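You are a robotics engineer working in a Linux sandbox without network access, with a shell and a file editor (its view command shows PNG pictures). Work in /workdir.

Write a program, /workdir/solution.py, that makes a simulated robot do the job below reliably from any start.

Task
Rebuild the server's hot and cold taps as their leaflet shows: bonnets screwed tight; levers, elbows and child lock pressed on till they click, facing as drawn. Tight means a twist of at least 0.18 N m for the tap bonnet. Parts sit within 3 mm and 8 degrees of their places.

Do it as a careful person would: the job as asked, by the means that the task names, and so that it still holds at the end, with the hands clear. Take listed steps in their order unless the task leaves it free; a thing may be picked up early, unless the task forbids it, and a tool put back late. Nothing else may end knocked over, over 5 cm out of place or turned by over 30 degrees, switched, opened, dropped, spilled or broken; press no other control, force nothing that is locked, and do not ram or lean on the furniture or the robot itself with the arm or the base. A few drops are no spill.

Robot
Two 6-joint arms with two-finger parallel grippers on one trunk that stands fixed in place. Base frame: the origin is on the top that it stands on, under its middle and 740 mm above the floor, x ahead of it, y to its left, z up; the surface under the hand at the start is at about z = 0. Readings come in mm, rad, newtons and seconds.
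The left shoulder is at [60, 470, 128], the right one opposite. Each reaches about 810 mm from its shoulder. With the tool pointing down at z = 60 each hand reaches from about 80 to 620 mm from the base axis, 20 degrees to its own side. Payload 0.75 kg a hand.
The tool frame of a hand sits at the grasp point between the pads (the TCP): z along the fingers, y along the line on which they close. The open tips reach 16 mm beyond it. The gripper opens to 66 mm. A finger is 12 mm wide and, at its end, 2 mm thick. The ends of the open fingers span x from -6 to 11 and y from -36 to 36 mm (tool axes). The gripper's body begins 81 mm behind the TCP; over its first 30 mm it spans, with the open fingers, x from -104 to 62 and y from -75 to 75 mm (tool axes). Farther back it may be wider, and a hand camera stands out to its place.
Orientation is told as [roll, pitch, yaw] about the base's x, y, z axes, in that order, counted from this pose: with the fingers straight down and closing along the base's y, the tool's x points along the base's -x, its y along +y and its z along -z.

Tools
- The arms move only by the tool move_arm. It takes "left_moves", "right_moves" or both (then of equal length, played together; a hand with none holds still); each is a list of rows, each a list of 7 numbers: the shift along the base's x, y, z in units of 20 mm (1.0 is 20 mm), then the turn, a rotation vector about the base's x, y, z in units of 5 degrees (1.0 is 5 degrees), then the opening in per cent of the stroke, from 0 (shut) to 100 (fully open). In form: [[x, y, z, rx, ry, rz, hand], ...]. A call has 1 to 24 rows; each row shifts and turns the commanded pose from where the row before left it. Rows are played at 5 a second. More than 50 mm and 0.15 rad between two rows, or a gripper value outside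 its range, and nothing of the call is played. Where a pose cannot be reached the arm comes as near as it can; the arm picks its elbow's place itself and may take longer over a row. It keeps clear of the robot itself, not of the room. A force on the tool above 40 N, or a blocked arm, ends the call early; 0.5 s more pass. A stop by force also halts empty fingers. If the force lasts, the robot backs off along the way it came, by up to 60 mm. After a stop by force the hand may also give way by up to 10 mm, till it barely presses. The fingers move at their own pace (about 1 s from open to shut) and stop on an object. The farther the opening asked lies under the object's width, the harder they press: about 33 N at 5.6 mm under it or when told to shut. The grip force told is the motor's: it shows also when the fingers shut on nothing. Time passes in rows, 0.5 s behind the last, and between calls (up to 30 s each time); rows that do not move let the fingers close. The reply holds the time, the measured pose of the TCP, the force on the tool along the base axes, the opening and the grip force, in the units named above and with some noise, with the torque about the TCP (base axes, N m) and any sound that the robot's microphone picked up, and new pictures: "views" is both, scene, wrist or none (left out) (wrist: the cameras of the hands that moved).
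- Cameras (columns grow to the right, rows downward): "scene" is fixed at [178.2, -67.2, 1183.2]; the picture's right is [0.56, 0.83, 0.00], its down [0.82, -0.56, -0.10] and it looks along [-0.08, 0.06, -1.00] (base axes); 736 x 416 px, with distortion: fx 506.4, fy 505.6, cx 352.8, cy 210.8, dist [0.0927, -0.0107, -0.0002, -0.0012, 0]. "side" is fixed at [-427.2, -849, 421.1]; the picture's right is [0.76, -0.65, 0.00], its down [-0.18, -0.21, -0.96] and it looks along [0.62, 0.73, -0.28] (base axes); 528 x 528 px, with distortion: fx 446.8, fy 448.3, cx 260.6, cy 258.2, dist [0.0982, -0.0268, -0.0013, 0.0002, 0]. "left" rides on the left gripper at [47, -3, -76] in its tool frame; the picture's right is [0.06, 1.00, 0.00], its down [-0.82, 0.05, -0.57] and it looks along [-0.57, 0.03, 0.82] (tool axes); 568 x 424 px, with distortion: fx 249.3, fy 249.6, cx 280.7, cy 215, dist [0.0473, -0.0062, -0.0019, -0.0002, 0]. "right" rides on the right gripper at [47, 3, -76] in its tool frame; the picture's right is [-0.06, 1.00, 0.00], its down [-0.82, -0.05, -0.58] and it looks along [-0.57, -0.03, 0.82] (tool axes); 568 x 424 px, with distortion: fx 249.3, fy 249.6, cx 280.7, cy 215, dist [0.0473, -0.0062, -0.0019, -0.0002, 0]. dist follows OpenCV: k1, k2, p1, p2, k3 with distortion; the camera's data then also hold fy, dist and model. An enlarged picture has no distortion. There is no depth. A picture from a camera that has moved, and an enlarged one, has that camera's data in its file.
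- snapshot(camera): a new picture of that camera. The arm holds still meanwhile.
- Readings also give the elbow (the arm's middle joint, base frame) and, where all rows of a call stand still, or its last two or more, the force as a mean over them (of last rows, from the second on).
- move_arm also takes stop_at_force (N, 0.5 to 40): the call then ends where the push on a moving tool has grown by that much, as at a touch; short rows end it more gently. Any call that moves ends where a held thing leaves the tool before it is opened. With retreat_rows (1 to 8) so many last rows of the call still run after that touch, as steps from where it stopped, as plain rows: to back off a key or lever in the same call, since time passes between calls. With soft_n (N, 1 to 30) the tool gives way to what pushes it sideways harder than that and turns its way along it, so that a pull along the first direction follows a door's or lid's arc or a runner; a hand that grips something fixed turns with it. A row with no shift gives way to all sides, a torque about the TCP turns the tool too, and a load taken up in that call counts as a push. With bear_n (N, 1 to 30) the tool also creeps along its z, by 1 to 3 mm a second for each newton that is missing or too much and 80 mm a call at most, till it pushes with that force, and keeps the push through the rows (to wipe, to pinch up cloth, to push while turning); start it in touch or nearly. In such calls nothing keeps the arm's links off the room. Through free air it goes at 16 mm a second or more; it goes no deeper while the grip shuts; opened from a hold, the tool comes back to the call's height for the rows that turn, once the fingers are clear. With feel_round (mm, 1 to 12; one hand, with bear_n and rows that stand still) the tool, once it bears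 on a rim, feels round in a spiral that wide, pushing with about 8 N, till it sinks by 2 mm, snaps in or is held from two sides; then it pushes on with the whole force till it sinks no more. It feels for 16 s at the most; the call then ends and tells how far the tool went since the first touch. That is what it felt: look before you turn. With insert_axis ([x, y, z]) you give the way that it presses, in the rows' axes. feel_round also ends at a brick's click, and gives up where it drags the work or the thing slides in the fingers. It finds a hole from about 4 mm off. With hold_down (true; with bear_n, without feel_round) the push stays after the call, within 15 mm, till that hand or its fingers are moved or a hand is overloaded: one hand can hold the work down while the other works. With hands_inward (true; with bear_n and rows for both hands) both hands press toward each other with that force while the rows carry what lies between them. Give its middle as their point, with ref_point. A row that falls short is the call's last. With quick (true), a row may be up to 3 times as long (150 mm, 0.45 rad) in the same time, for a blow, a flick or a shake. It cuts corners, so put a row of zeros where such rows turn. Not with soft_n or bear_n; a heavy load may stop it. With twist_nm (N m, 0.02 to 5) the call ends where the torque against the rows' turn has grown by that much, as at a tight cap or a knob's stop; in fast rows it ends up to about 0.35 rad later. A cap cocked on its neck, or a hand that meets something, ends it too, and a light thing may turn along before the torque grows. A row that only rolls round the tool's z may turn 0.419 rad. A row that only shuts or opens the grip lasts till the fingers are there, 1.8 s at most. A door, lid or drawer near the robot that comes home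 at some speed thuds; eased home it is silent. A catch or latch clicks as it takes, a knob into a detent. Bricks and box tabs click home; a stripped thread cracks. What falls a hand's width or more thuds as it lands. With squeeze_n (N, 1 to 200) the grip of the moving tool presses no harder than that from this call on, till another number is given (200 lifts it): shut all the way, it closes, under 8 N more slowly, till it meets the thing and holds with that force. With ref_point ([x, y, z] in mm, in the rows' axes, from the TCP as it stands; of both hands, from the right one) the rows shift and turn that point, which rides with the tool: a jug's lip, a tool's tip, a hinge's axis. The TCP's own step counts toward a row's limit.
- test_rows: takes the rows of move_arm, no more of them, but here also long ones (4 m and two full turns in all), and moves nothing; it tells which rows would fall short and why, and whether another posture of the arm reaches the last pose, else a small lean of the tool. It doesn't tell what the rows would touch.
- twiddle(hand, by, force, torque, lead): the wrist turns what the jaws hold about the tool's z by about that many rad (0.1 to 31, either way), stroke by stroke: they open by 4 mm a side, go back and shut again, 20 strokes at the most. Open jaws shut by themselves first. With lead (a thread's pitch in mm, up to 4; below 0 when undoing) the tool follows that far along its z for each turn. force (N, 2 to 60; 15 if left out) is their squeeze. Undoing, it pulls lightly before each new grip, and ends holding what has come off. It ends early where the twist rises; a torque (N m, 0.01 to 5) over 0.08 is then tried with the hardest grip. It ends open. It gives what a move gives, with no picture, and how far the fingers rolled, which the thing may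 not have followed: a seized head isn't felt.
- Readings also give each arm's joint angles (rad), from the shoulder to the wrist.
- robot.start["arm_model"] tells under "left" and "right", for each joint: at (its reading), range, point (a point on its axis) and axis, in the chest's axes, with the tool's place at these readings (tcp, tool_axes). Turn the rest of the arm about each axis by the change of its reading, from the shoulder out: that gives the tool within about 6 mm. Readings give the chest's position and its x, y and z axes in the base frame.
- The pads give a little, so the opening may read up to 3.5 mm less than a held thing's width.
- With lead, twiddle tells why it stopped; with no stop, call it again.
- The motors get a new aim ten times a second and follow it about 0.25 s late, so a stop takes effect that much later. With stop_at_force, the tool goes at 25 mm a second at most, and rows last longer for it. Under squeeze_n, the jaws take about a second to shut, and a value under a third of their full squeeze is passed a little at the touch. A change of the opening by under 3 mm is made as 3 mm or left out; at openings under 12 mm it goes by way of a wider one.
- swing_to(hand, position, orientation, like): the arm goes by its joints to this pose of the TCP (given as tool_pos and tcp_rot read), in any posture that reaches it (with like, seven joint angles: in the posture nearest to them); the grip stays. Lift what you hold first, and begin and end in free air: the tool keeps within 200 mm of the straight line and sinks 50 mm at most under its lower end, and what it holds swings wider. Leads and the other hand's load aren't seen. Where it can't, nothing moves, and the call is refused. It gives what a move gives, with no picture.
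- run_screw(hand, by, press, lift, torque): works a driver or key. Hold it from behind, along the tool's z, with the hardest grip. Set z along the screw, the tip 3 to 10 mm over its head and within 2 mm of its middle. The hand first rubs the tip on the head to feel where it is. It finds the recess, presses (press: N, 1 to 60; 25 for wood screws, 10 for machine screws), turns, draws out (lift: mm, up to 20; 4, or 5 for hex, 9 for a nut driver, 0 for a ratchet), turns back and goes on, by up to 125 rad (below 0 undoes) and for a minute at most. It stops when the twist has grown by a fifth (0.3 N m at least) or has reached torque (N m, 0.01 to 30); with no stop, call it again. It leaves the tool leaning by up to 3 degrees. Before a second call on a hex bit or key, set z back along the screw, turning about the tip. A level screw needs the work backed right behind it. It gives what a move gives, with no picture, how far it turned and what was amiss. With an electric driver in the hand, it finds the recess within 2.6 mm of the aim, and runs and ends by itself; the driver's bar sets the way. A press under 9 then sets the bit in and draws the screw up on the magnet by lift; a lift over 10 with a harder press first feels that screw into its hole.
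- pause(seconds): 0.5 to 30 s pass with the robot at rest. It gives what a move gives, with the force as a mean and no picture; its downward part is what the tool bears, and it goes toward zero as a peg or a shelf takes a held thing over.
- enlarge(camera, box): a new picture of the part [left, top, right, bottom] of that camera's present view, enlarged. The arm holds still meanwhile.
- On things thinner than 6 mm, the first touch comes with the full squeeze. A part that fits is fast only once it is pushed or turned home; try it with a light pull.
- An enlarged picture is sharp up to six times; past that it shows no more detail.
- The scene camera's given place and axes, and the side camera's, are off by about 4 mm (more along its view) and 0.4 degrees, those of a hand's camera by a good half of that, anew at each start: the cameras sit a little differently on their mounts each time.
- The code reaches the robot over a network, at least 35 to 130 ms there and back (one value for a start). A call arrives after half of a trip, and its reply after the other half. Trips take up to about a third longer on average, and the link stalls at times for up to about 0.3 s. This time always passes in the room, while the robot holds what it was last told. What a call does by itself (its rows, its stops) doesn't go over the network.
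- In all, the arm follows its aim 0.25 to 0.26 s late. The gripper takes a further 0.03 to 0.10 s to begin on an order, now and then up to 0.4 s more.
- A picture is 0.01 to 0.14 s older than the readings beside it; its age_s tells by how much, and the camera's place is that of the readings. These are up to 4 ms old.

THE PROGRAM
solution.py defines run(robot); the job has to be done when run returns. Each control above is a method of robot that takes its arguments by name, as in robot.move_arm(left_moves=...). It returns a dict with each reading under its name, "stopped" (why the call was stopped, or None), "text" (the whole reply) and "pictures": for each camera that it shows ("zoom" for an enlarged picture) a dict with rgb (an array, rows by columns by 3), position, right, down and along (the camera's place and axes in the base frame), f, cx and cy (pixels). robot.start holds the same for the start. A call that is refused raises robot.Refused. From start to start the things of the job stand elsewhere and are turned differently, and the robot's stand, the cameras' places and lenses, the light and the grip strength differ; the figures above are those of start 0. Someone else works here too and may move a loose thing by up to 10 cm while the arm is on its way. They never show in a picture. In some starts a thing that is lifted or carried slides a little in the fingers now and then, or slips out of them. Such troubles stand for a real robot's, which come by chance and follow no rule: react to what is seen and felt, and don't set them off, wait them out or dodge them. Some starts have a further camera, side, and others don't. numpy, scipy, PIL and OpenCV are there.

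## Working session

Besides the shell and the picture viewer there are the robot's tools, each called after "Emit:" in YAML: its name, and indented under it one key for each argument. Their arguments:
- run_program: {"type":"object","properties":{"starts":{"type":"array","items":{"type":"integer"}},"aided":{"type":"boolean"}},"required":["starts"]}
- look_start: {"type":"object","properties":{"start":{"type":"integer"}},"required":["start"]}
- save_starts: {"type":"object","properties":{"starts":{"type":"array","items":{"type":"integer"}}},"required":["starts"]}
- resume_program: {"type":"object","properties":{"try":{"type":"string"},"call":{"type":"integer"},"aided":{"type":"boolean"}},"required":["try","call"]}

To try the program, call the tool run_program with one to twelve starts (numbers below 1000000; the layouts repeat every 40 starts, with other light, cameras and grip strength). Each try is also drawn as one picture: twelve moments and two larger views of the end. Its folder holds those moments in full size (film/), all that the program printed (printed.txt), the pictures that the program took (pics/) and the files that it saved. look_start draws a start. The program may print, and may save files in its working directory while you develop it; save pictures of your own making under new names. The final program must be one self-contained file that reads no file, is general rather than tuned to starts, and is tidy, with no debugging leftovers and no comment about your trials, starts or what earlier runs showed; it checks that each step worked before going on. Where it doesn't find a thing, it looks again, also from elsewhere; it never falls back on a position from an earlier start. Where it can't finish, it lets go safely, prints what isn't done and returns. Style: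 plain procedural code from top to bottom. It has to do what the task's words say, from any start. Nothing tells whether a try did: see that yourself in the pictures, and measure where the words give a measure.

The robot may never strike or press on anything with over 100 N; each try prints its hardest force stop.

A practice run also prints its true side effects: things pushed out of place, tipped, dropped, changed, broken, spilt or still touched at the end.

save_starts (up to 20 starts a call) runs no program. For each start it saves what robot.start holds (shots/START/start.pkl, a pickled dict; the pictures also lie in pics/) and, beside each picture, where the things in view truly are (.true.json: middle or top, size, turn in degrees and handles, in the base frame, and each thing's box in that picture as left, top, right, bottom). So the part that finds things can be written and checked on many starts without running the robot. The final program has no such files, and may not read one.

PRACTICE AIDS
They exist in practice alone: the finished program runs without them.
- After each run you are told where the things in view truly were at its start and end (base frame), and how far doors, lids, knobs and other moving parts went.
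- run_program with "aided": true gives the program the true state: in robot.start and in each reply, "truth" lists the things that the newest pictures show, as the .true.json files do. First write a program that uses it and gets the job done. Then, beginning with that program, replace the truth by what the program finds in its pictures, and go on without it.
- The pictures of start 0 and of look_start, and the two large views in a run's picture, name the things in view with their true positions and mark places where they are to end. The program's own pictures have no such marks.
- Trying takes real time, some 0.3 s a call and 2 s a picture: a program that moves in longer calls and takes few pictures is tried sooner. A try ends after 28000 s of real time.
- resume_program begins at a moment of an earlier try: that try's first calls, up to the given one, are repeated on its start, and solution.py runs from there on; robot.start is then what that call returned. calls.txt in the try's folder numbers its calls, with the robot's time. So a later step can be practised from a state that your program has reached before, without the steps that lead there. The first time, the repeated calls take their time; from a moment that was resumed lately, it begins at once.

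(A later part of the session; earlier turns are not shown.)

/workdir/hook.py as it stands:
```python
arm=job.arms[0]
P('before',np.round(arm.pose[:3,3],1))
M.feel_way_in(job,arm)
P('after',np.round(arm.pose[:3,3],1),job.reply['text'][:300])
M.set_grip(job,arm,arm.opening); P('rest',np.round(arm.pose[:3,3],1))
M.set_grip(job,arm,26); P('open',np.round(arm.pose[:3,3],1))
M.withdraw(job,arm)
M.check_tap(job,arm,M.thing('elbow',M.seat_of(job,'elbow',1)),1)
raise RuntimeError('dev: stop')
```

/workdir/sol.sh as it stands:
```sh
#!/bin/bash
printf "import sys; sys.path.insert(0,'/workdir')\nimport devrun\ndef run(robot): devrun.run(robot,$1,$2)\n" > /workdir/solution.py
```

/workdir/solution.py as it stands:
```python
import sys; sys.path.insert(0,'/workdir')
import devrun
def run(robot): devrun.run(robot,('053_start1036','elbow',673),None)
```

Emit:
resume_program:
  try: "runs/053_start1036"
  call: 673
  aided: true

```text
start 1036: the program ran to its end; ended at 1003 s after 8 calls; force stops 0; side effects: none; picture: runs/054_start1036/film.png
truly, at the start (base frame, mm): valve cup middle [274.0, 206.0, 10.0], turned 77.0 degrees; valve stem middle [431.0, 317.0, 26.0], turned -19.0 degrees; valve spring middle [157.0, 365.0, 8.0], turned 152.0 degrees; sealing ring middle [353.0, 298.0, 21.0], turned -83.0 degrees; valve cup middle [448.0, 52.0, 10.0], turned 144.0 degrees; valve stem middle [418.0, -111.0, 26.0], turned 177.0 degrees; valve spring middle [189.0, -281.0, 8.0], turned 96.0 degrees; sealing ring middle [311.0, -259.0, 21.0], turned -89.0 degrees; tap bonnet middle [333.0, 384.0, 12.0], turned -69.0 degrees; red tap lever middle [442.0, -26.0, 13.0], turned 57.0 degrees; inlet elbow middle [45.0, 270.0, 8.0], turned 174.0 degrees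; tap bonnet middle [219.0, 111.0, 12.0], turned 149.0 degrees; blue tap lever middle [436.0, 112.0, 10.0], turned -127.0 degrees; inlet elbow middle [60.0, -151.0, 8.0], turned 176.0 degrees; child lock button middle [313.0, -364.0, 7.0], turned 81.0 degrees; tap parts block middle [310.0, -211.0, 10.0], turned -89.0 degrees
truly, at the end (base frame, mm): valve cup middle [291.0, -8.0, 60.0], turned 52.0 degrees; valve stem middle [293.0, 88.0, 82.0], turned -66.0 degrees; valve spring middle [292.0, 88.0, 81.0], turned 135.0 degrees; sealing ring middle [292.0, 88.0, 69.0], turned -99.0 degrees; valve cup middle [292.0, 88.0, 60.0], turned 151.0 degrees; valve stem middle [291.0, -8.0, 82.0], turned -168.0 degrees; valve spring middle [292.0, -8.0, 81.0], turned 94.0 degrees; sealing ring middle [292.0, -9.0, 69.0], turned -41.0 degrees; tap bonnet middle [292.0, -8.0, 83.0], turned -128.0 degrees; red tap lever middle [442.0, -26.0, 13.0], turned 57.0 degrees; inlet elbow middle [364.0, 87.0, 79.0], turned -92.0 degrees; tap bonnet middle [292.0, 88.0, 83.0], turned 137.0 degrees; blue tap lever middle [436.0, 112.0, 10.0], turned -127.0 degrees; inlet elbow middle [60.0, -151.0, 8.0], turned 176.0 degrees; child lock button middle [313.0, -364.0, 7.0], turned 81.0 degrees; tap parts block middle [358.0, 251.0, 10.0], turned -83.0 degrees
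 9, in <module>
RuntimeError: dev: stop
```

```bash
cd /workdir && cut -c1-260 runs/054_start1036/out.txt | head -30; tail -9 runs/054_start1036/calls.txt
```

```text
   0.0 #673 before [365.9  87.4 106.7]
 995.6 #674   <move_arm> {'bear_n': 6, 'feel_round': 4, 'insert_axis': [0, 0, -1]} the left tool went since the first touch: [0.7, 0.0, -0.2]
 996.5 #675   FELT [366.1, 87.7, 94.1] True w16.7
 996.5 #675 after [366.1  87.7  94.1] time: 996.5
left_tool_pos: [360.7, 96.7, 94.4]
left_tcp_rot: [-0.019, -0.002, -0.04]
left_ft_force: [1.8, -2.1, 1.7]
left_torque: [-0.25, -0.11, -0.01]
left_width: 16.7
left_gripper_force: 27.8
left_joint angles: [0.888, 0.459, 0.0, 1.37, 0.012, 1.297, 0.843]
left_elbow: [177.1, 326.1, 370.8]
right_
 997.3 #676 rest [366.1  87.8  94.3]
 998.4 #677 open [366.1  88.   94.3]
1003.0 #681   INSPECT elbow 1 True q0.85 col0.90 [-0.3, -0.1, 1.8] tilt0 turn-2 us q0.66 [-0.1, -0.4, -0.1] pic1 TRUE [364, 87] z[65, 93] yaw-92 tilt0
1003.0 #681 DEV ABORT
1003.0 #681 END cpu 2
673 976.5 s move_arm
674 995.6 s move_arm
675 996.5 s swing_to
676 997.3 s move_arm
677 998.4 s move_arm
678 1000.0 s move_arm
679 1000.9 s swing_to
680 1003.0 s move_arm
681 1003.1 s enlarge
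```

```bash
cd /workdir && rm hook.py && ./sol.sh None None && cat src/g_finding.py src/i_searching.py
```

```text
# ----------------------------------------------------------------------------------- finding

RESTING, PERCHED = (4, 4, 0.8, 0.6, 0.6, 4), (4, 4, 3, 8, 8, 8)


def thing(name, pose, quality=1.0, doubt=3.0):
    """side: the tap that it is on; fast: fastened there; doubt: the margin that the arms keep;
    near: seen from close by; spread: how far a new fit may move it."""
    return Record(kind=name, pose=pose, quality=quality, doubt=doubt, side=None, fast=False,
                  clicked=False, near=False, spread=RESTING)


def place_of(part):
    return apply(part.pose, middle_of(SHAPES[part.kind]))


def loose(job, name):
    return [part for part in job.things if part.kind == name and part.side is None]


def forget(job, gone):
    job.things = [part for part in job.things if not any(part is other for other in gone)]


def fitted_pieces(job):
    return [piece for part in job.things if part.side is not None
            for piece in placed(SHAPES[part.kind], part.pose)]


def block_pieces(job):
    return [piece for block in loose(job, "block") for piece in placed(SHAPES["block"], block.pose)]


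def floor_at(job, point):
    """The height of the top, plate or block under a point."""
    slabs = placed(UNIT[1:2], job.unit) + [p for p in block_pieces(job) if p.form == "box"]
    return max([0.0] + [2 * slab.half[2] for slab in slabs
                        if distance_to(slab, np.r_[point[:2], slab.half[2]]) < 0])


def resting(name, rest):
    """A part's pose at rest on the origin, with its middle straight above that."""
    turn = pose_of(Rotation.from_euler("XYZ", rest, degrees=True).as_matrix(), 0)
    middle = apply(turn, middle_of(SHAPES[name]))
    return frame((-middle[0], -middle[1], -heights_of(SHAPES[name], turn)[0])) @ turn


def coloured(view, name):
    """Which pixels have a part's colour; grey takes on some of a picture's strong tint."""
    light, a, b = np.moveaxis(view.lab, 2, 0)
    tint = max(np.median(np.hypot(a, b)[::8, ::8]) / 38, 1) if KINDS[name].grey else 1
    values = np.dstack([light, np.hypot(a, b) / tint, np.degrees(np.arctan2(b, a)) % 360])
    return np.any([((values >= limits[:, 0]) & (values <= limits[:, 1])).all(2)
                   for limits in KINDS[name].colour], 0)


def colour_share(view, name, pose, screens=()):
    """How much of a part has its colour, as far as it is in sight."""
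    points = apply(pose, inner_points(SHAPES[name]))
    points = points[in_sight(view, points) & ~hidden_by(screens, points, view.pose[:3, 3])]
    x, y = np.round(pixels(view, points)).astype(int).T
    return float(coloured(view, name)[y, x].mean()) if len(points) else 0.0


def mask_points(view, points, margin):
    """Ignores the convex hull of some points, widened by a margin in mm."""
    points = points[apply(inv(view.pose), points)[:, 2] > 40]
    if len(points):
        mask_out(view, points, margin * scale_at(view, points.mean(0)))


def with_own_mask(view):
    return Record(**{**vars(view), "mask": view.mask.copy()})


def colour_outside(view, name, pose):
    """The share of the pixels of a part's colour that lie outside its outline."""
    covered = with_own_mask(view)
    for piece in placed(SHAPES[name], pose):
        mask_points(covered, hull_points(piece), 1)
    right = coloured(view, name)
    return np.sum(right & (covered.mask == 0)) / (np.sum(right & (view.mask == 0)) + 1)


def mask_robot(job, view):
    for piece in robot_body(job):
        mask_points(view, hull_points(piece), 10)
    for arm in job.arms:
        pose, elbow, wrist = arm_links(arm, arm.q)
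        joints = [arm.shoulder, elbow, wrist, apply(pose, (0, 0, -100)), pose[:3, 3]]
        links = list(zip(joints, joints[1:], (70, 50, 55, 60)))
        for a, b, radius in links[:1 if norm(view.pose[:3, 3] - pose[:3, 3]) < 100 else 4]:
            mask_points(view, np.linspace(a, b, 8), radius)


def mask_known(job, view):
    """Ignores the robot, the leaflet and what stands on the unit's plate."""
    mask_robot(job, view)
    pieces = solid(placed(UNIT[:1] + UNIT[2:], job.unit)) + fitted_pieces(job)
    for piece in pieces + [placed(SHAPES["leaflet"], b.pose)[0] for b in loose(job, "leaflet")]:
        mask_points(view, hull_points(piece), 1.5)


def without_rim(job, view):
    """A view that ignores the plate's rim, which looks like the end of a lying bonnet."""
    view, plate = with_own_mask(view), placed(UNIT, job.unit)[1]
    corners = apply(plate.at, plate.half * [(1, 1, 1), (1, -1, 1), (-1, -1, 1), (-1, 1, 1)])
    for side in np.linspace(corners, np.roll(corners, 1, 0), 8, axis=1):
        mask_points(view, np.vstack([side, side * [1, 1, 0]]), 2)
    return view


def within_reach(job, points):
    away = np.min([norm((points - arm.shoulder)[..., :2], axis=-1) for arm in job.arms], 0)
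    return (away < 660) & (points[..., 0] > -140) & (np.abs(points[..., 1]) < 580)


def footprint(name):
    return norm(np.ptp(inner_points(SHAPES[name])[:, :2], axis=0))


def likely_pixels(job, view, name):
    """Pixels over the top where there are edges of a part's colour, the likeliest first."""
    scale = scale_at(view, on_plane(view, np.array(view.size) / 2, 0))
    shrink = max(1, round(scale / 1.8))
    edges = np.maximum(edge_responses(view, shrink), 0).max(0)
    right, masked = (cv2.resize(x, edges.shape[::-1], interpolation=cv2.INTER_NEAREST)
                     for x in (coloured(view, name).astype(np.uint8), view.mask))
    size, near = footprint(name) * scale / shrink, np.ones((5, 5), np.uint8)
    signs = edges * cv2.dilate(right, near) * (cv2.dilate(masked, near) == 0)
    signs = cv2.GaussianBlur(signs, (0, 0), 0.3 * size)
    around = cv2.dilate(signs, np.ones((int(0.6 * size) * 2 + 1,) * 2, np.uint8))
    y, x = np.nonzero((signs >= around) & (signs > 0.012))
    peaks = shrink * np.c_[x, y][np.argsort(-signs[y, x])]
    return [peak for peak in peaks if within_reach(job, on_plane(view, peak, 10))][:10]


def coils_near(view, point):
    """The pixel and the heading of a lying spring, told by the stripes of its coils, or None."""
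    x, y = np.meshgrid(*[np.arange(-24, 24, 0.5)] * 2)
    u = pixels(view, point + np.stack([x, y, 0 * x], -1)).astype(np.float32)
    light = cv2.remap(view.rgb, u, None, cv2.INTER_LINEAR, None, cv2.BORDER_REPLICATE).mean(2)
    light -= cv2.GaussianBlur(light, (0, 0), 3)
    unrest = np.sqrt(cv2.GaussianBlur(light ** 2, (0, 0), 7)) + 8
    turns, stripes = np.radians(np.arange(0, 180, 4)), []
    for turn in turns:
        phase = (x * np.cos(turn) + y * np.sin(turn)) * 2 * np.pi / COIL_PITCH
        wave = cv2.GaussianBlur(np.dstack([light * np.cos(phase), light * np.sin(phase)]), (0, 0), 7)
        stripes.append(norm(wave, axis=2) * (np.hypot(x, y) < 14))
    k, i, j = np.unravel_index(np.argmax(stripes), np.shape(stripes))
    least = 0.36 if scale_at(view, point) < 2.5 else 0.28
    return (u[i, j], np.degrees(turns[k])) if stripes[k][i, j] > least * unrest[i, j] else None


def on_glitter(view, pose, reach):
    """A lying spring's pose shifted onto its glitter; its outline would fit its shadow too."""
    middle = apply(pose, middle_of(SHAPES["spring"]))
    scale = scale_at(view, middle)
    size = int(1.2 * scale) + 1
    glitter = cv2.morphologyEx(view.lab[..., 0], cv2.MORPH_TOPHAT, np.ones((2 * size - 1,) * 2))
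    glitter = cv2.dilate(np.minimum(glitter, 25) * (view.mask == 0), np.ones((size, size)))
    shifts = np.indices(view.mask.shape)[::-1].reshape(2, -1).T - pixels(view, middle)
    beyond = np.maximum(norm(shifts, axis=1) - reach * scale, 0)
    best = np.argmax(cv2.GaussianBlur(glitter, (0, 0), 4 * scale).ravel() - beyond)
    return slid(view, pose, middle, shifts[best])


def share_in_sight(view, part):
    return in_sight(view, apply(part.pose, inner_points(SHAPES[part.kind]))).mean()


def identify(job, view, name, pixel, rest, floor=None):
    """A part that rests in a certain way near some pixel, or None."""
    shape, at_rest, place = SHAPES[name], resting(name, rest), on_plane(view, pixel, 11)
    turns = (0,) if KINDS[name].round and rest[1] == 0 else range(0, 360, 12)
    reach, coiled = 6 + 0.45 * footprint(name), name == "spring" and rest == LYING
    if coiled:
        coils = coils_near(view, place)
        if coils is None:
            return None
        pixel, turns, reach = coils[0], coils[1:], 1.5
    middle = apply(at_rest, middle_of(shape))[2]
    floor = floor or floor_at(job, on_plane(view, pixel, middle + 4))
    foot = on_plane(view, pixel, floor + middle)[:2]
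    poses = [frame((*foot, floor), (0, 0, turn)) @ at_rest for turn in turns]
    poses = [on_glitter(view, poses[0], 6)] if coiled else poses
    grain = max(0.8, 1.2 / scale_at(view, place)) * (1 + (len(poses) > 1))
    screens = [p for p in block_pieces(job) if name != "ring" and distance_to(p, place) < 50]
    found = locate(view, shape, poses, reach, grain, (4, 4, 0.7, 1, 1, 2 if coiled else 7), screens)
    part = thing(name, found.pose, found.quality + 0.15 * coiled)
    mirrors = name == "spring" or (name == "bonnet" and part.quality > 0.74)
    if part.quality < 0.5 or share_in_sight(view, part) < 0.6 or (
            colour_share(view, name, part.pose, screens) < (0.25 if mirrors else 0.45)):
        return None
    if rest not in KINDS[name].rests[:KINDS[name].usual] and (name, rest) != ("bonnet", INVERTED):
        part.quality *= 0.87
    return part


def identify_ring(job, view, pixel):
    """A ring lies on a block's pedestal, or else lower. Notes that block."""
    ring = identify(job, view, "ring", pixel, UPRIGHT, PEDESTAL[2])
    if ring:
        centre = ring.pose[:3, 3]
        poses = [frame(centre, (0, 0, turn)) @ frame(-PEDESTAL) for turn in range(0, 360, 5)]
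        found = locate(view, SHAPES["block"], poses, 3, 2.0, (3, 3, 0.5, 0.3, 0.3, 3),
                       placed(SHAPES["ring"], ring.pose))
        if found.quality > 0.36 and found.count > 120:
            note(job, thing("block", found.pose, found.quality * min(found.count / 250, 1), 0.5))
        if any(norm(apply(block.pose, PEDESTAL) - centre) < 12 for block in loose(job, "block")):
            return ring
    ring = max(filter(None, [ring, identify(job, view, "ring", pixel, UPRIGHT)]),
               key=lambda ring: ring.quality, default=None)
    return ring and thing("ring", ring.pose, 0.8 * ring.quality)


def note(job, part):
    """Adds a find, unless something that fits better is known to lie there."""
    def same_place(other):
        gap = norm((place_of(other) - place_of(part))[:2])
        if other.kind == part.kind:
            return gap < (0.7 * footprint(part.kind) if part.kind in KINDS else 60)
        return gap < 10 and other.kind in KINDS and part.kind in KINDS

    rivals = [other for other in job.things if other.side is None and same_place(other)]
    if all(part.quality > other.quality for other in rivals):
        forget(job, rivals)
        job.things.append(part)


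def wanted(job, name):
    """The taps that still lack a part of some kind."""
    served = [part.side for part in job.things if part.kind == name]
    return [side for side in KINDS[name].sides if side not in served]


def scan(job, view):
    """Notes the loose parts in a picture. A kind that was dropped may lie in any way."""
    mask_known(job, view)
    finds = [identify_ring(job, view, pixel) for pixel in likely_pixels(job, view, "ring")]
    for name, spec in KINDS.items():
        if name != "ring" and wanted(job, name):
            rests = spec.rests if name in job.dropped else spec.rests[:spec.usual]
            seen = without_rim(job, view) if name == "bonnet" else view
            finds += [identify(job, seen, name, pixel, rest)
                      for pixel in likely_pixels(job, seen, name) for rest in rests]
    for part in sorted(filter(None, finds), key=lambda part: -part.quality):
        if share_in_sight(view, part) > 0.5:
            if any(norm(place_of(part) - place) < 12 for place in job.found_empty):
                part.quality = 0.5
            part.near = norm(place_of(part) - view.pose[:3, 3]) < 280
            part.quality += 0.2 * part.near
            note(job, part)
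            for piece in placed(SHAPES[part.kind], part.pose):
                mask_points(view, hull_points(piece), 2)


# --------------------------------------------------------------------------------- searching

SURE = 0.66


def scene_view(job, window=None):
    """The scene camera's picture, or a part of it, with that camera's place corrected."""
    if window is None:
        picture = job.robot.snapshot(camera="scene")["pictures"]["scene"]
    else:
        picture = job.robot.enlarge(camera="scene", box=window)["pictures"]["zoom"]
    return make_view(picture, job.scene_shift @ camera_pose(picture))


def find_unit(job, view):
    poses = [frame((x, y, 0), (0, 0, turn))
             for x in (120, 260, 400) for y in (-130, 0, 130) for turn in range(-16, 17, 8)]
    found = locate(view, UNIT, poses, 90, 3, (15, 15, 0.1, 0.01, 0.01, 5), keep=4)
    if found.quality > 0.55 and found.count > 200:
        job.unit = found.pose


def find_leaflet(job, view):
    poses = [frame((x, y, 0), (0, 0, turn))
             for x in (400, 520) for y in (-150, 0, 150) for turn in range(-15, 16, 3)]
    found = locate(view, SHAPES["leaflet"], poses, 90, 6, (15, 15, 0.1, 0.01, 0.01, 5), keep=5)
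    if found.quality > 0.65 and found.count > 50:
        forget(job, loose(job, "leaflet"))
        job.things.append(thing("leaflet", found.pose, doubt=10))


def find_fixtures(job):
    """Finds the tap unit and the leaflet roughly: from above, or else with the hands' cameras."""
    for arm in [None] + job.arms:
        if arm:
            take_turn(job, arm)
            travel(job, arm, drawn_in(arm, -0.8 * arm.side))
        view = hand_view(job, arm) if arm else scene_view(job)
        if job.unit is None:
            find_unit(job, view)
        if not loose(job, "leaflet"):
            find_leaflet(job, view)
        if job.unit is not None and loose(job, "leaflet"):
            break
    return job.unit is not None


def align_scene(job):
    """Corrects the scene camera's place by the tap unit, which the arms have measured."""
    view = scene_view(job)
    found = locate(view, UNIT, [job.unit], 25, 2, (15, 15, 5, 0.5, 0.5, 2))
    if found.quality > 0.55:
        job.scene_shift = job.unit @ inv(found.pose)
        view.pose = job.scene_shift @ view.pose
        find_leaflet(job, view)
    return view


def go_look(job, arm, point, distance, anew=False):
    """Brings the open hand's camera to where it has a free sight of a point and round it; anew:
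    from another side."""
    take_turn(job, arm)
    poses = np.array([pointing(arm, point, lean, roll, (12, 0, distance))
                      for lean in range(-30, 46, 15) for roll in range(-150, 151, 30)])
    q = joints_for(arm, poses)
    turn = np.abs(q[:, 5] - arm.q[5])
    costs = posture_costs(job, arm, poses, poses, STROKE) + 0.3 * turn + 6 * anew * (turn < 1.3)
    if point[2] < MANIFOLD_Z:
        costs = with_sight(job, costs, poses @ arm.mount, point, 16)
    return costs.min() < np.inf and travel(job, arm, q[costs.argmin()], STROKE)


def look_closer(job, part, arm=None):
    """Replaces a find by what a close picture shows there."""
    place = place_of(part)
    arm = arm or nearest_arm(job, place)
    arrived = go_look(job, arm, place, 100)
    forget(job, [part])
    if arrived:
        scan(job, hand_view(job, arm, round_about(place, 65)))
    if not any(norm(place_of(other) - place) < 20 for other in loose(job, part.kind)):
        job.found_empty.append(place)


def table_spots(job):
    """Points on the top where a part may lie."""
    spots = np.array([(x, y, 10.0) for x in range(-120, 630, 30) for y in range(-540, 541, 30)])
    free = within_reach(job, spots)
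    for piece in robot_body(job) + placed(UNIT[:1], job.unit):
        free &= distance_to(piece, spots) > 4
    for leaflet in loose(job, "leaflet"):
        x, y, _ = apply(inv(leaflet.pose), spots).T
        free &= (x < 0) | (np.abs(y) > 215)
    return spots[free]


def unseen_in(view, spots):
    seen = [in_sight(view, spots + offset) for offset in round_about(np.zeros(3), 12)]
    return spots[~np.all(seen, 0)]


def missing(job, names):
    return [name for name in names
            if sum(part.quality > SURE for part in loose(job, name)) < len(wanted(job, name))]


def search(job, names, everywhere):
    """Looks for parts of some kinds: from above, then with the hands, either where that view is
    blocked or everywhere."""
    for arm in job.arms:
        park(job, arm)
    spots = unseen = table_spots(job)
    size, u = np.array(job.scene.size), pixels(job.scene, spots)
    for corner in np.ndindex(4, 4):
        low = np.array(corner) / 3 * 0.7 * size
        if ((u > low) & (u < low + 0.3 * size)).all(1).sum() > 3:
            view = scene_view(job, [int(x) for x in np.r_[low, low + 0.3 * size]])
            scan(job, view)
            unseen = unseen_in(view, unseen)
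    for name in names:
        for part in likeliest(job, name):
            if part.quality <= SURE:
                look_closer(job, part)
    unseen = spots if everywhere else unseen
    while len(unseen) and missing(job, names):
        crowd = (norm(unseen[:, None] - unseen, axis=2) < 80).sum(1)
        spot = unseen[np.argmax(crowd * np.exp(-norm(unseen - job.unit[:3, 3], axis=1) / 120))]
        arm = nearest_arm(job, spot)
        if go_look(job, arm, spot, 150):
            view = hand_view(job, arm, round_about(spot, 100))
            scan(job, view)
            unseen = unseen_in(view, unseen)
        unseen = unseen[norm(unseen - spot, axis=1) > 50]
    job.dropped.update(missing(job, names))
    for name in KINDS:
        surplus = sorted(loose(job, name), key=lambda part: -part.quality)[len(wanted(job, name)):]
        forget(job, [part for part in surplus if part.quality < 0.75])
```

```bash
cd /workdir && cat src/h_planning.py; cat build.py; awk 'length>100' main.py | wc -l
```

```text
# ---------------------------------------------------------------------------------- planning

ROOM_FOR_FINGERS = 9.0
RELAY_COST = 3.0


def seat_of(job, name, side, height=None, turn=0):
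    """The pose of a fitted part, or of one held over its place."""
    spec = KINDS[name]
    height = spec.seat if height is None else height
    return job.unit @ frame((spec.x, side * TAP_Y, height), (0, 0, turn))


def nearest_arm(job, point):
    return min(job.arms, key=lambda arm: norm(point - arm.shoulder))


def cheapest(plans):
    return min(plans, key=lambda plan: plan.cost, default=Record(cost=np.inf))


def imagined(job, things):
    return Record(**{**vars(job), "things": things})


def posture_costs(job, arm, poses, starts, width, without=(), load=()):
    """How awkward it is to come down to some tool poses; infinite where it can't be done."""
    low, high = joints_for(arm, poses), joints_for(arm, starts)
    costs = np.full(len(poses), np.inf)
    ok = in_range(arm, low) & in_range(arm, high) & (high[:, 2] > 0.42)
    if ok.any():
        low, high = low[ok], high[ok]
        room = clearance(job, arm, np.vstack(np.linspace(low, high, 4)), width, without, load)
        room = room.reshape(4, -1)
        lean = angle_between(poses[ok, :3, 2], [0, 0, -1])
        cost = ((lean / 35) ** 2 + (low[:, 5] / 2.2) ** 2 + (low[:, 3] / 1.0) ** 2
                + (np.maximum(0.8 - high[:, 2], 0) / 0.3) ** 2 + np.maximum(low[:, 4] - 1.95, 0) * 3
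                + (np.maximum(low[:, 2] - 2.5, 0) / 0.2) ** 2 * (0.5 + lean / 20)
                + 1.5 * np.exp(-room[:3].min(0).clip(-2) / 3) + 1.5 * np.exp(-room[3].clip(0) / 6)
                + 3 * np.maximum(-room.min(0), 0))
        costs[ok] = np.where(room.min(0) > -1.5, cost, np.inf)
    for failed, penalty in job.failed_grips:
        apart = six_of(inv(failed) @ poses)
        costs += penalty * ((norm(apart[:, :3], axis=1) < 12) & (norm(apart[:, 3:], axis=1) < 0.4))
    return costs


def hover_height(part, grip):
    """How far over a grip the hand stops to look: clear of any part that may stand there."""
    top = heights_of(SHAPES[part.kind], part.pose)[1]
    return max(top + 25, 62) - apply(part.pose @ grip, PINCH)[2]


def ways_to_pick(job, arm, part, slants=(0,)):
    """The grips that an arm can take on a part, as tool poses in its frame, the cheapest first."""
    ways, leans = [], np.arange(-180, 180, 7.5)
    from_above = pose_of(FINGERS_DOWN, 0) @ frame(-PINCH)
    leaning = np.array([frame(degrees=(0, lean, 0)) for lean in leans])
    for rank, way in enumerate(KINDS[part.kind].holds):
        options = []
        for start in way.frames:
            for slant in slants if abs((part.pose @ start)[2, 1]) < 0.2 else ():
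                grips = start @ leaning @ frame(degrees=(slant, 0, 0)) @ from_above
                options += [Record(grip=grip, width=way.width, sort=(rank, lean, slant))
                            for grip, lean in zip(grips, leans) if (part.pose @ grip)[2, 2] < -0.55]
        if options:
            poses = part.pose @ np.array([option.grip for option in options])
            costs = posture_costs(job, arm, poses, lifted(poses, hover_height(part, options[0].grip)),
                                  way.width + ROOM_FOR_FINGERS, [part])
            for option, cost in zip(options, costs):
                option.cost = cost + way.cost + abs(option.sort[2]) / 5
            ways += [option for option in options if option.cost < np.inf]
    return sorted(ways, key=lambda way: way.cost)


def with_sight(job, costs, cameras, point, radius):
    """Adds to the cheaper costs for what the unit or the robot's body hides round a point."""
    screens, around = placed(UNIT, job.unit) + robot_body(job), round_about(point, radius)[[0, 1, 3, 4]]
    seeing = np.full(len(costs), np.inf)
    for i in np.argsort(costs):
        if costs[i] < seeing.min():
            seeing[i] = costs[i] + 1.5 * hidden_by(screens, around, cameras[i, :3, 3]).sum()
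    return seeing


def target_of(poses, above, extra, lean=65, side=None, yielding=(), hooked=None):
    """Poses to which a part may be brought, those from which it comes, and their extra costs.
    lean: the most that the tool may lean; side: the tap; yielding: things that may be brushed;
    hooked: the spring into which a stem is put."""
    return Record(poses=poses, above=above, extra=np.array(extra), lean=lean, side=side,
                  yielding=list(yielding), hooked=hooked)


def goal_costs(job, arm, part, grip, width, target, more_lean=0):
    grip = grip @ KINDS[part.kind].cant
    poses = target.poses @ grip
    if target.hooked:
        load = covering_balls(placed(SHAPES[part.kind], inv(grip)), 0.5)
        costs = posture_costs(job, arm, poses, target.above @ grip, width, [part, target.hooked], load)
        costs = with_sight(job, costs + target.extra, poses @ arm.mount, place_of(target.hooked), 5)
    else:
        costs = posture_costs(job, arm, poses, target.above @ grip, width + KINDS[part.kind].opens,
                              [part] + target.yielding) + target.extra
    lean = angle_between(poses[:, :3, 2], [0, 0, -1])
    return np.where(lean < target.lean + more_lean, costs, np.inf)


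def plan_move(job, arm, part, ways, target, *further):
    """The best of some grips with which the arm can bring a part to a target, and further ones."""
    best, tried = Record(cost=np.inf), set()
    for way in ways:
        if way.cost + target.extra.min() >= best.cost:
            break
        if not (KINDS[part.kind].round and way.sort in tried):
            tried.add(way.sort)
            cost = way.cost + sum(goal_costs(job, arm, part, way.grip, way.width, each).min()
                                  for each in (target, *further))
            best = cheapest([best, Record(cost=cost, arm=arm, part=part, way=way, target=target,
                                          held=None)])
    return best


def tap_target(job, name, side):
    """The poses in which a part may be let go on its tap; a wrong heading costs extra."""
    spec, turns = KINDS[name], np.arange(-180, 180, 15)
    poses = np.array([seat_of(job, name, side, spec.let_go, turn) for turn in turns])
    return target_of(poses, lifted(poses, spec.clear + 14 - spec.let_go),
                     np.where(spec.round | (turns == 0), 0, 1.5 + np.abs(turns) / 90), spec.lean, side,
                     [part for part in job.things if name == "ring" and part.side == side])


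def plan_fitting(job, part, side):
    target = tap_target(job, part.kind, side)
    return cheapest(plan_move(job, arm, part, ways_to_pick(job, arm, part), target)
                    for arm in job.arms)


def free_spots(job, part, side):
    """A few places on the top, well apart, where a part for some tap can be put down."""
    spots = np.array([(x, y, 0.0) for x in range(0, 460, 20) for y in range(-340, 341, 20)])
    room = np.min([distance_to(piece, spots + [0, 0, height]) for height in (5, 100)
                   for piece, _ in obstacles(job, [part])], 0) - footprint(part.kind) / 2
    far = [norm((spots - nearest_arm(job, place).shoulder)[:, :2], axis=1)
           for place in (place_of(part), seat_of(job, part.kind, side)[:3, 3])]
    costs = np.maximum(np.abs(np.array(far) - 380) - 90, 0).sum(0) + 3 * np.maximum(70 - room, 0)
    chosen = []
    for i in np.argsort(costs):
        if room[i] > 25 and len(chosen) < 4 and all(norm(spots[i] - s) > 90 for s in chosen):
            chosen.append(spots[i])
    return chosen


def onward_cost(job, part, side):
    """What it takes to go on from a pose: to fit the part, or else to stand it upright first."""
    halfway = [way.cost + RELAY_COST + 4 for arm in job.arms for way in ways_to_pick(job, arm, part)
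               if way.grip[2, 2] < -0.62 and part.pose[2, 2] < 0.5]
    return min([plan_fitting(job, part, side).cost, 20] + halfway)


def plan_relay(job, part, side):
    """Where to put a part down so that it can be fitted, or stood upright, more easily."""
    name, best, spots = part.kind, Record(cost=np.inf), free_spots(job, part, side)
    ways = [ways_to_pick(job, arm, part) for arm in job.arms]
    if not any(ways):
        ways = [ways_to_pick(job, arm, part, (-20, -10, 10, 20)) for arm in job.arms]
    others = imagined(job, [other for other in job.things if other is not part])
    lying = [rest for rest in KINDS[name].rests if abs(resting(name, rest)[2, 2]) < 0.2]
    lying.sort(key=lambda rest: -(resting(name, rest)[2] @ part.pose[2]))
    choices = [(UPRIGHT, spots, 16)] + [(rest, [spot], 22 if i else 16)
                                        for i, spot in enumerate(spots) for rest in lying]
    for rest, places, good_enough in choices if spots and any(ways) else ():
        poses, extra = [], []
        if best.cost < good_enough:
            continue
        for spot in places:
            for turn in range(0, 360, 30):
                poses.append(frame(spot, (0, 0, turn)) @ resting(name, rest))
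                if turn == 0 or not (rest == UPRIGHT and KINDS[name].round):
                    onward = onward_cost(others, thing(name, poses[-1]), side)
                extra.append(RELAY_COST + onward)
        target = target_of(np.array(poses), lifted(np.array(poses), 40), extra)
        best = cheapest([best] + [plan_move(job, arm, part, own, target)
                                  for arm, own in zip(job.arms, ways)])
    return best


def shut_in(job, spring):
    """Whether a spring stands under a tap, or so near the unit that the fingers hardly get at it."""
    if spring.pose[2, 2] < 0.9:
        return False
    way_up = place_of(spring) + np.outer(np.arange(10, 70, 5), [0, 0, 1])
    stems = [thing("stem", seat_of(job, "stem", side), doubt=0.5) for side in (HOT, COLD)]
    ways = [way for arm in job.arms for way in ways_to_pick(imagined(job, stems), arm, spring)]
    return cheapest(ways).cost > 5 or any(distance_to(piece, way_up).min() < 7.5
                                          for piece in solid(placed(UNIT, job.unit)))


def plan_hooking(job, spring):
    """How to put a stem's end into a spring, at a slant where there is no room above it."""
    poses, extra = [], []
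    for tilt, way in [(0, 0)] + [(t, w) for t in (12, 24, 34) for w in np.radians(range(0, 360, 30))]:
        slanted = frame(spring.pose[:3, 3] + [0, 0, 12], tilt * np.array([np.cos(way), np.sin(way), 0]))
        poses += [slanted @ frame((0, 0, tilt / 10 - 6), (0, 0, turn)) for turn in range(0, 360, 30)]
        extra += [tilt / 15] * 12
    target = target_of(np.array(poses), np.array(poses) @ frame((0, 0, 75)), extra, hooked=spring)
    onward = tap_target(job, "stem", wanted(job, "stem")[0])
    return cheapest(
        plan_move(job, arm, stem, [way for way in ways_to_pick(job, arm, stem) if way.sort[0] == 1
                                   and abs(way.sort[1]) < 31], target, onward)
        for stem in likeliest(job, "stem") for arm in job.arms)


def likeliest(job, name):
    return sorted(loose(job, name), key=lambda part: -part.quality)[:len(wanted(job, name))]


def choose_plan(job, name):
    """The next move for the parts of one kind: which of them goes to which tap, and how."""
    sides = wanted(job, name)
    for spring in likeliest(job, "spring") if name == "stem" else ():
        plan = plan_hooking(job, spring) if shut_in(job, spring) else cheapest([])
        if plan.cost < np.inf:
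            return plan
    pairings = [[(part, side, plan_fitting(job, part, side))
                 for part, side in zip(likeliest(job, name), order)]
                for order in (sides, sides[::-1])[:len(sides)]]
    pairing = min(pairings, key=lambda pairs: sum(min(plan.cost, 12) for _, _, plan in pairs))
    for part, side, plan in sorted(pairing, key=lambda pair: pair[2].cost):
        if plan.cost > RELAY_COST + 1:
            plan = cheapest([plan, plan_relay(job, part, side)])
        if plan.cost < np.inf:
            return plan
    return None
import glob,sys
def build(out='/workdir/main.py'):
    open(out,'w').write(''.join(open(f).read() for f in sorted(glob.glob('/workdir/src/[a-z]_*.py'))).rstrip()+'\n')
if __name__=='__main__': build(*sys.argv[1:])
36
```

```bash
cd /workdir && cp main.py tmp/main_pre_tidy.py && awk 'length>100 {print FILENAME": "FNR": "$0}' src/*.py | sed 's#src/##; s/_[a-z]*.py//'
```

```text
b: 62:     "ring": [turned([(0.5, 18.4), (4.6, 18.4)], [(0.5, 18.4), (4.6, 18.4), (4.5, 14.05), (0.5, 14.05)],
b: 73:               turned([(8, 8.5), (18, 8.5)], [(8, 8.5), (18, 8.5), (18, 3.5)], (), frame((-48, 0, 0)))],
b: 132:     return Record(sides=sides, colour=np.reshape(colour, (-1, 3, 2)), rests=rests, holds=holds, seat=seat,
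b: 154:                  [hold((0, 0, 2.8), 5.3, aside=15.75)], 66, 84, 82.3, 10, clear=108, opens=3, stir=0,
c: 180:     """The best fit of a shape within some reach of any of some poses; grain is the search's step."""
e: 81:     """A posture drawn back along the fingers, where that clears the way up past a lever's handle."""
e: 84:     rooms = [min(room_along(job, arm, [q, out, raised(arm, out, OVER_TAPS)], width, load) + [7]) - i / 4
e: 94:     for height, inward in [(0, 0), (110, 0), (150, 0), (190, 0), (250, 0), (330, 0), (190, 1), (330, 1)]:
e: 96:         up, down = ([q, raised(arm, q, min(height, OVER_TAPS)), raised(arm, q, height)] for q in ends)
f: 77:             q = joints_for(arm, np.array([pointing(arm, middle, lean + more, roll, (15, 0, distance))
g: 150:         wave = cv2.GaussianBlur(np.dstack([light * np.cos(phase), light * np.sin(phase)]), (0, 0), 7)
h: 70:             costs = posture_costs(job, arm, poses, lifted(poses, hover_height(part, options[0].grip)),
h: 80:     screens, around = placed(UNIT, job.unit) + robot_body(job), round_about(point, radius)[[0, 1, 3, 4]]
h: 101:         costs = posture_costs(job, arm, poses, target.above @ grip, width, [part, target.hooked], load)
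h: 130:                      np.where(spec.round | (turns == 0), 0, 1.5 + np.abs(turns) / 90), spec.lean, side,
h: 190:     """Whether a spring stands under a tap, or so near the unit that the fingers hardly get at it."""
h: 203:     for tilt, way in [(0, 0)] + [(t, w) for t in (12, 24, 34) for w in np.radians(range(0, 360, 30))]:
h: 204:         slanted = frame(spring.pose[:3, 3] + [0, 0, 12], tilt * np.array([np.cos(way), np.sin(way), 0]))
h: 205:         poses += [slanted @ frame((0, 0, tilt / 10 - 6), (0, 0, turn)) for turn in range(0, 360, 30)]
j: 45:         other = locate(view, shape, poses, reach, 0.6, np.maximum(part.spread, (0, 0, 2.5, 1, 1, 0)),
j: 70:     found = fit(view, shape, arm.pose @ plan.held, about, (1, 0.3, 1.5, 1.5, 3, spin), None, widths, 0.6)
j: 78:             other = fit(view, shape, pose, about, (2, 0.6, 2.5, 2, 5, spin + 0.5), None, widths, 0.6)
j: 105:     done = travel(job, arm, joints_for(arm, lifted(plan.start, hover)), way.width + ROOM_FOR_FINGERS)
j: 135:         if norm(miss(arm, above)) < 10 or travel(job, arm, joints_for(arm, above), load=load_of(plan)):
j: 257:     shifts = np.vstack([far * np.c_[np.cos(angles), np.sin(angles), 0 * angles] for far in (25, 40, 55)])
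k: 14:         if max([found.quality for found in finds], default=0) < 0.6 and go_look(job, arm, point, 65, anew):
k: 47:         top, tilts, reach = (spec.mouth, (10, 25, 40, 60), 9) if part.kind != "ring" else (82, (14, 27, 38), 5)
k: 122:             twist(job, arm, point, ROLL_RANGE, ROLL_RANGE - free_turn, free_turn / 360 * THREAD_PITCH)
k: 140:     """Pushes a ring that sticks on the tap's neck down to its seat, with a finger on either side."""
k: 168:     stages = [arm.pose, holding(-0.3, RIM_Z + 0.8, 9), holding(-0.6, RIM_Z - 2.5, 0), holding(0, 73, 0)]
k: 230:     """Turns a part as drawn and presses it till it clicks, or else has borne every push on its seat."""
k: 235:         if not inspect(job, arm, part, part.side, spec.seat + 1 - part.clicked) and not part.clicked:
l: 6:     """Looks how a part has come to lie on a tap: in its place or perched. Tells whether it is there."""
l: 12:     forget(job, [other for other in loose(job, part.kind) if norm(place_of(other) - place_of(part)) < 20])
l: 70:         placed_part = next((p for p in job.things if p.kind == name and p.side and not p.fast), None)
l: 79:                 check_tap(job, nearest_arm(job, place_of(placed_part)), placed_part, placed_part.side)
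```

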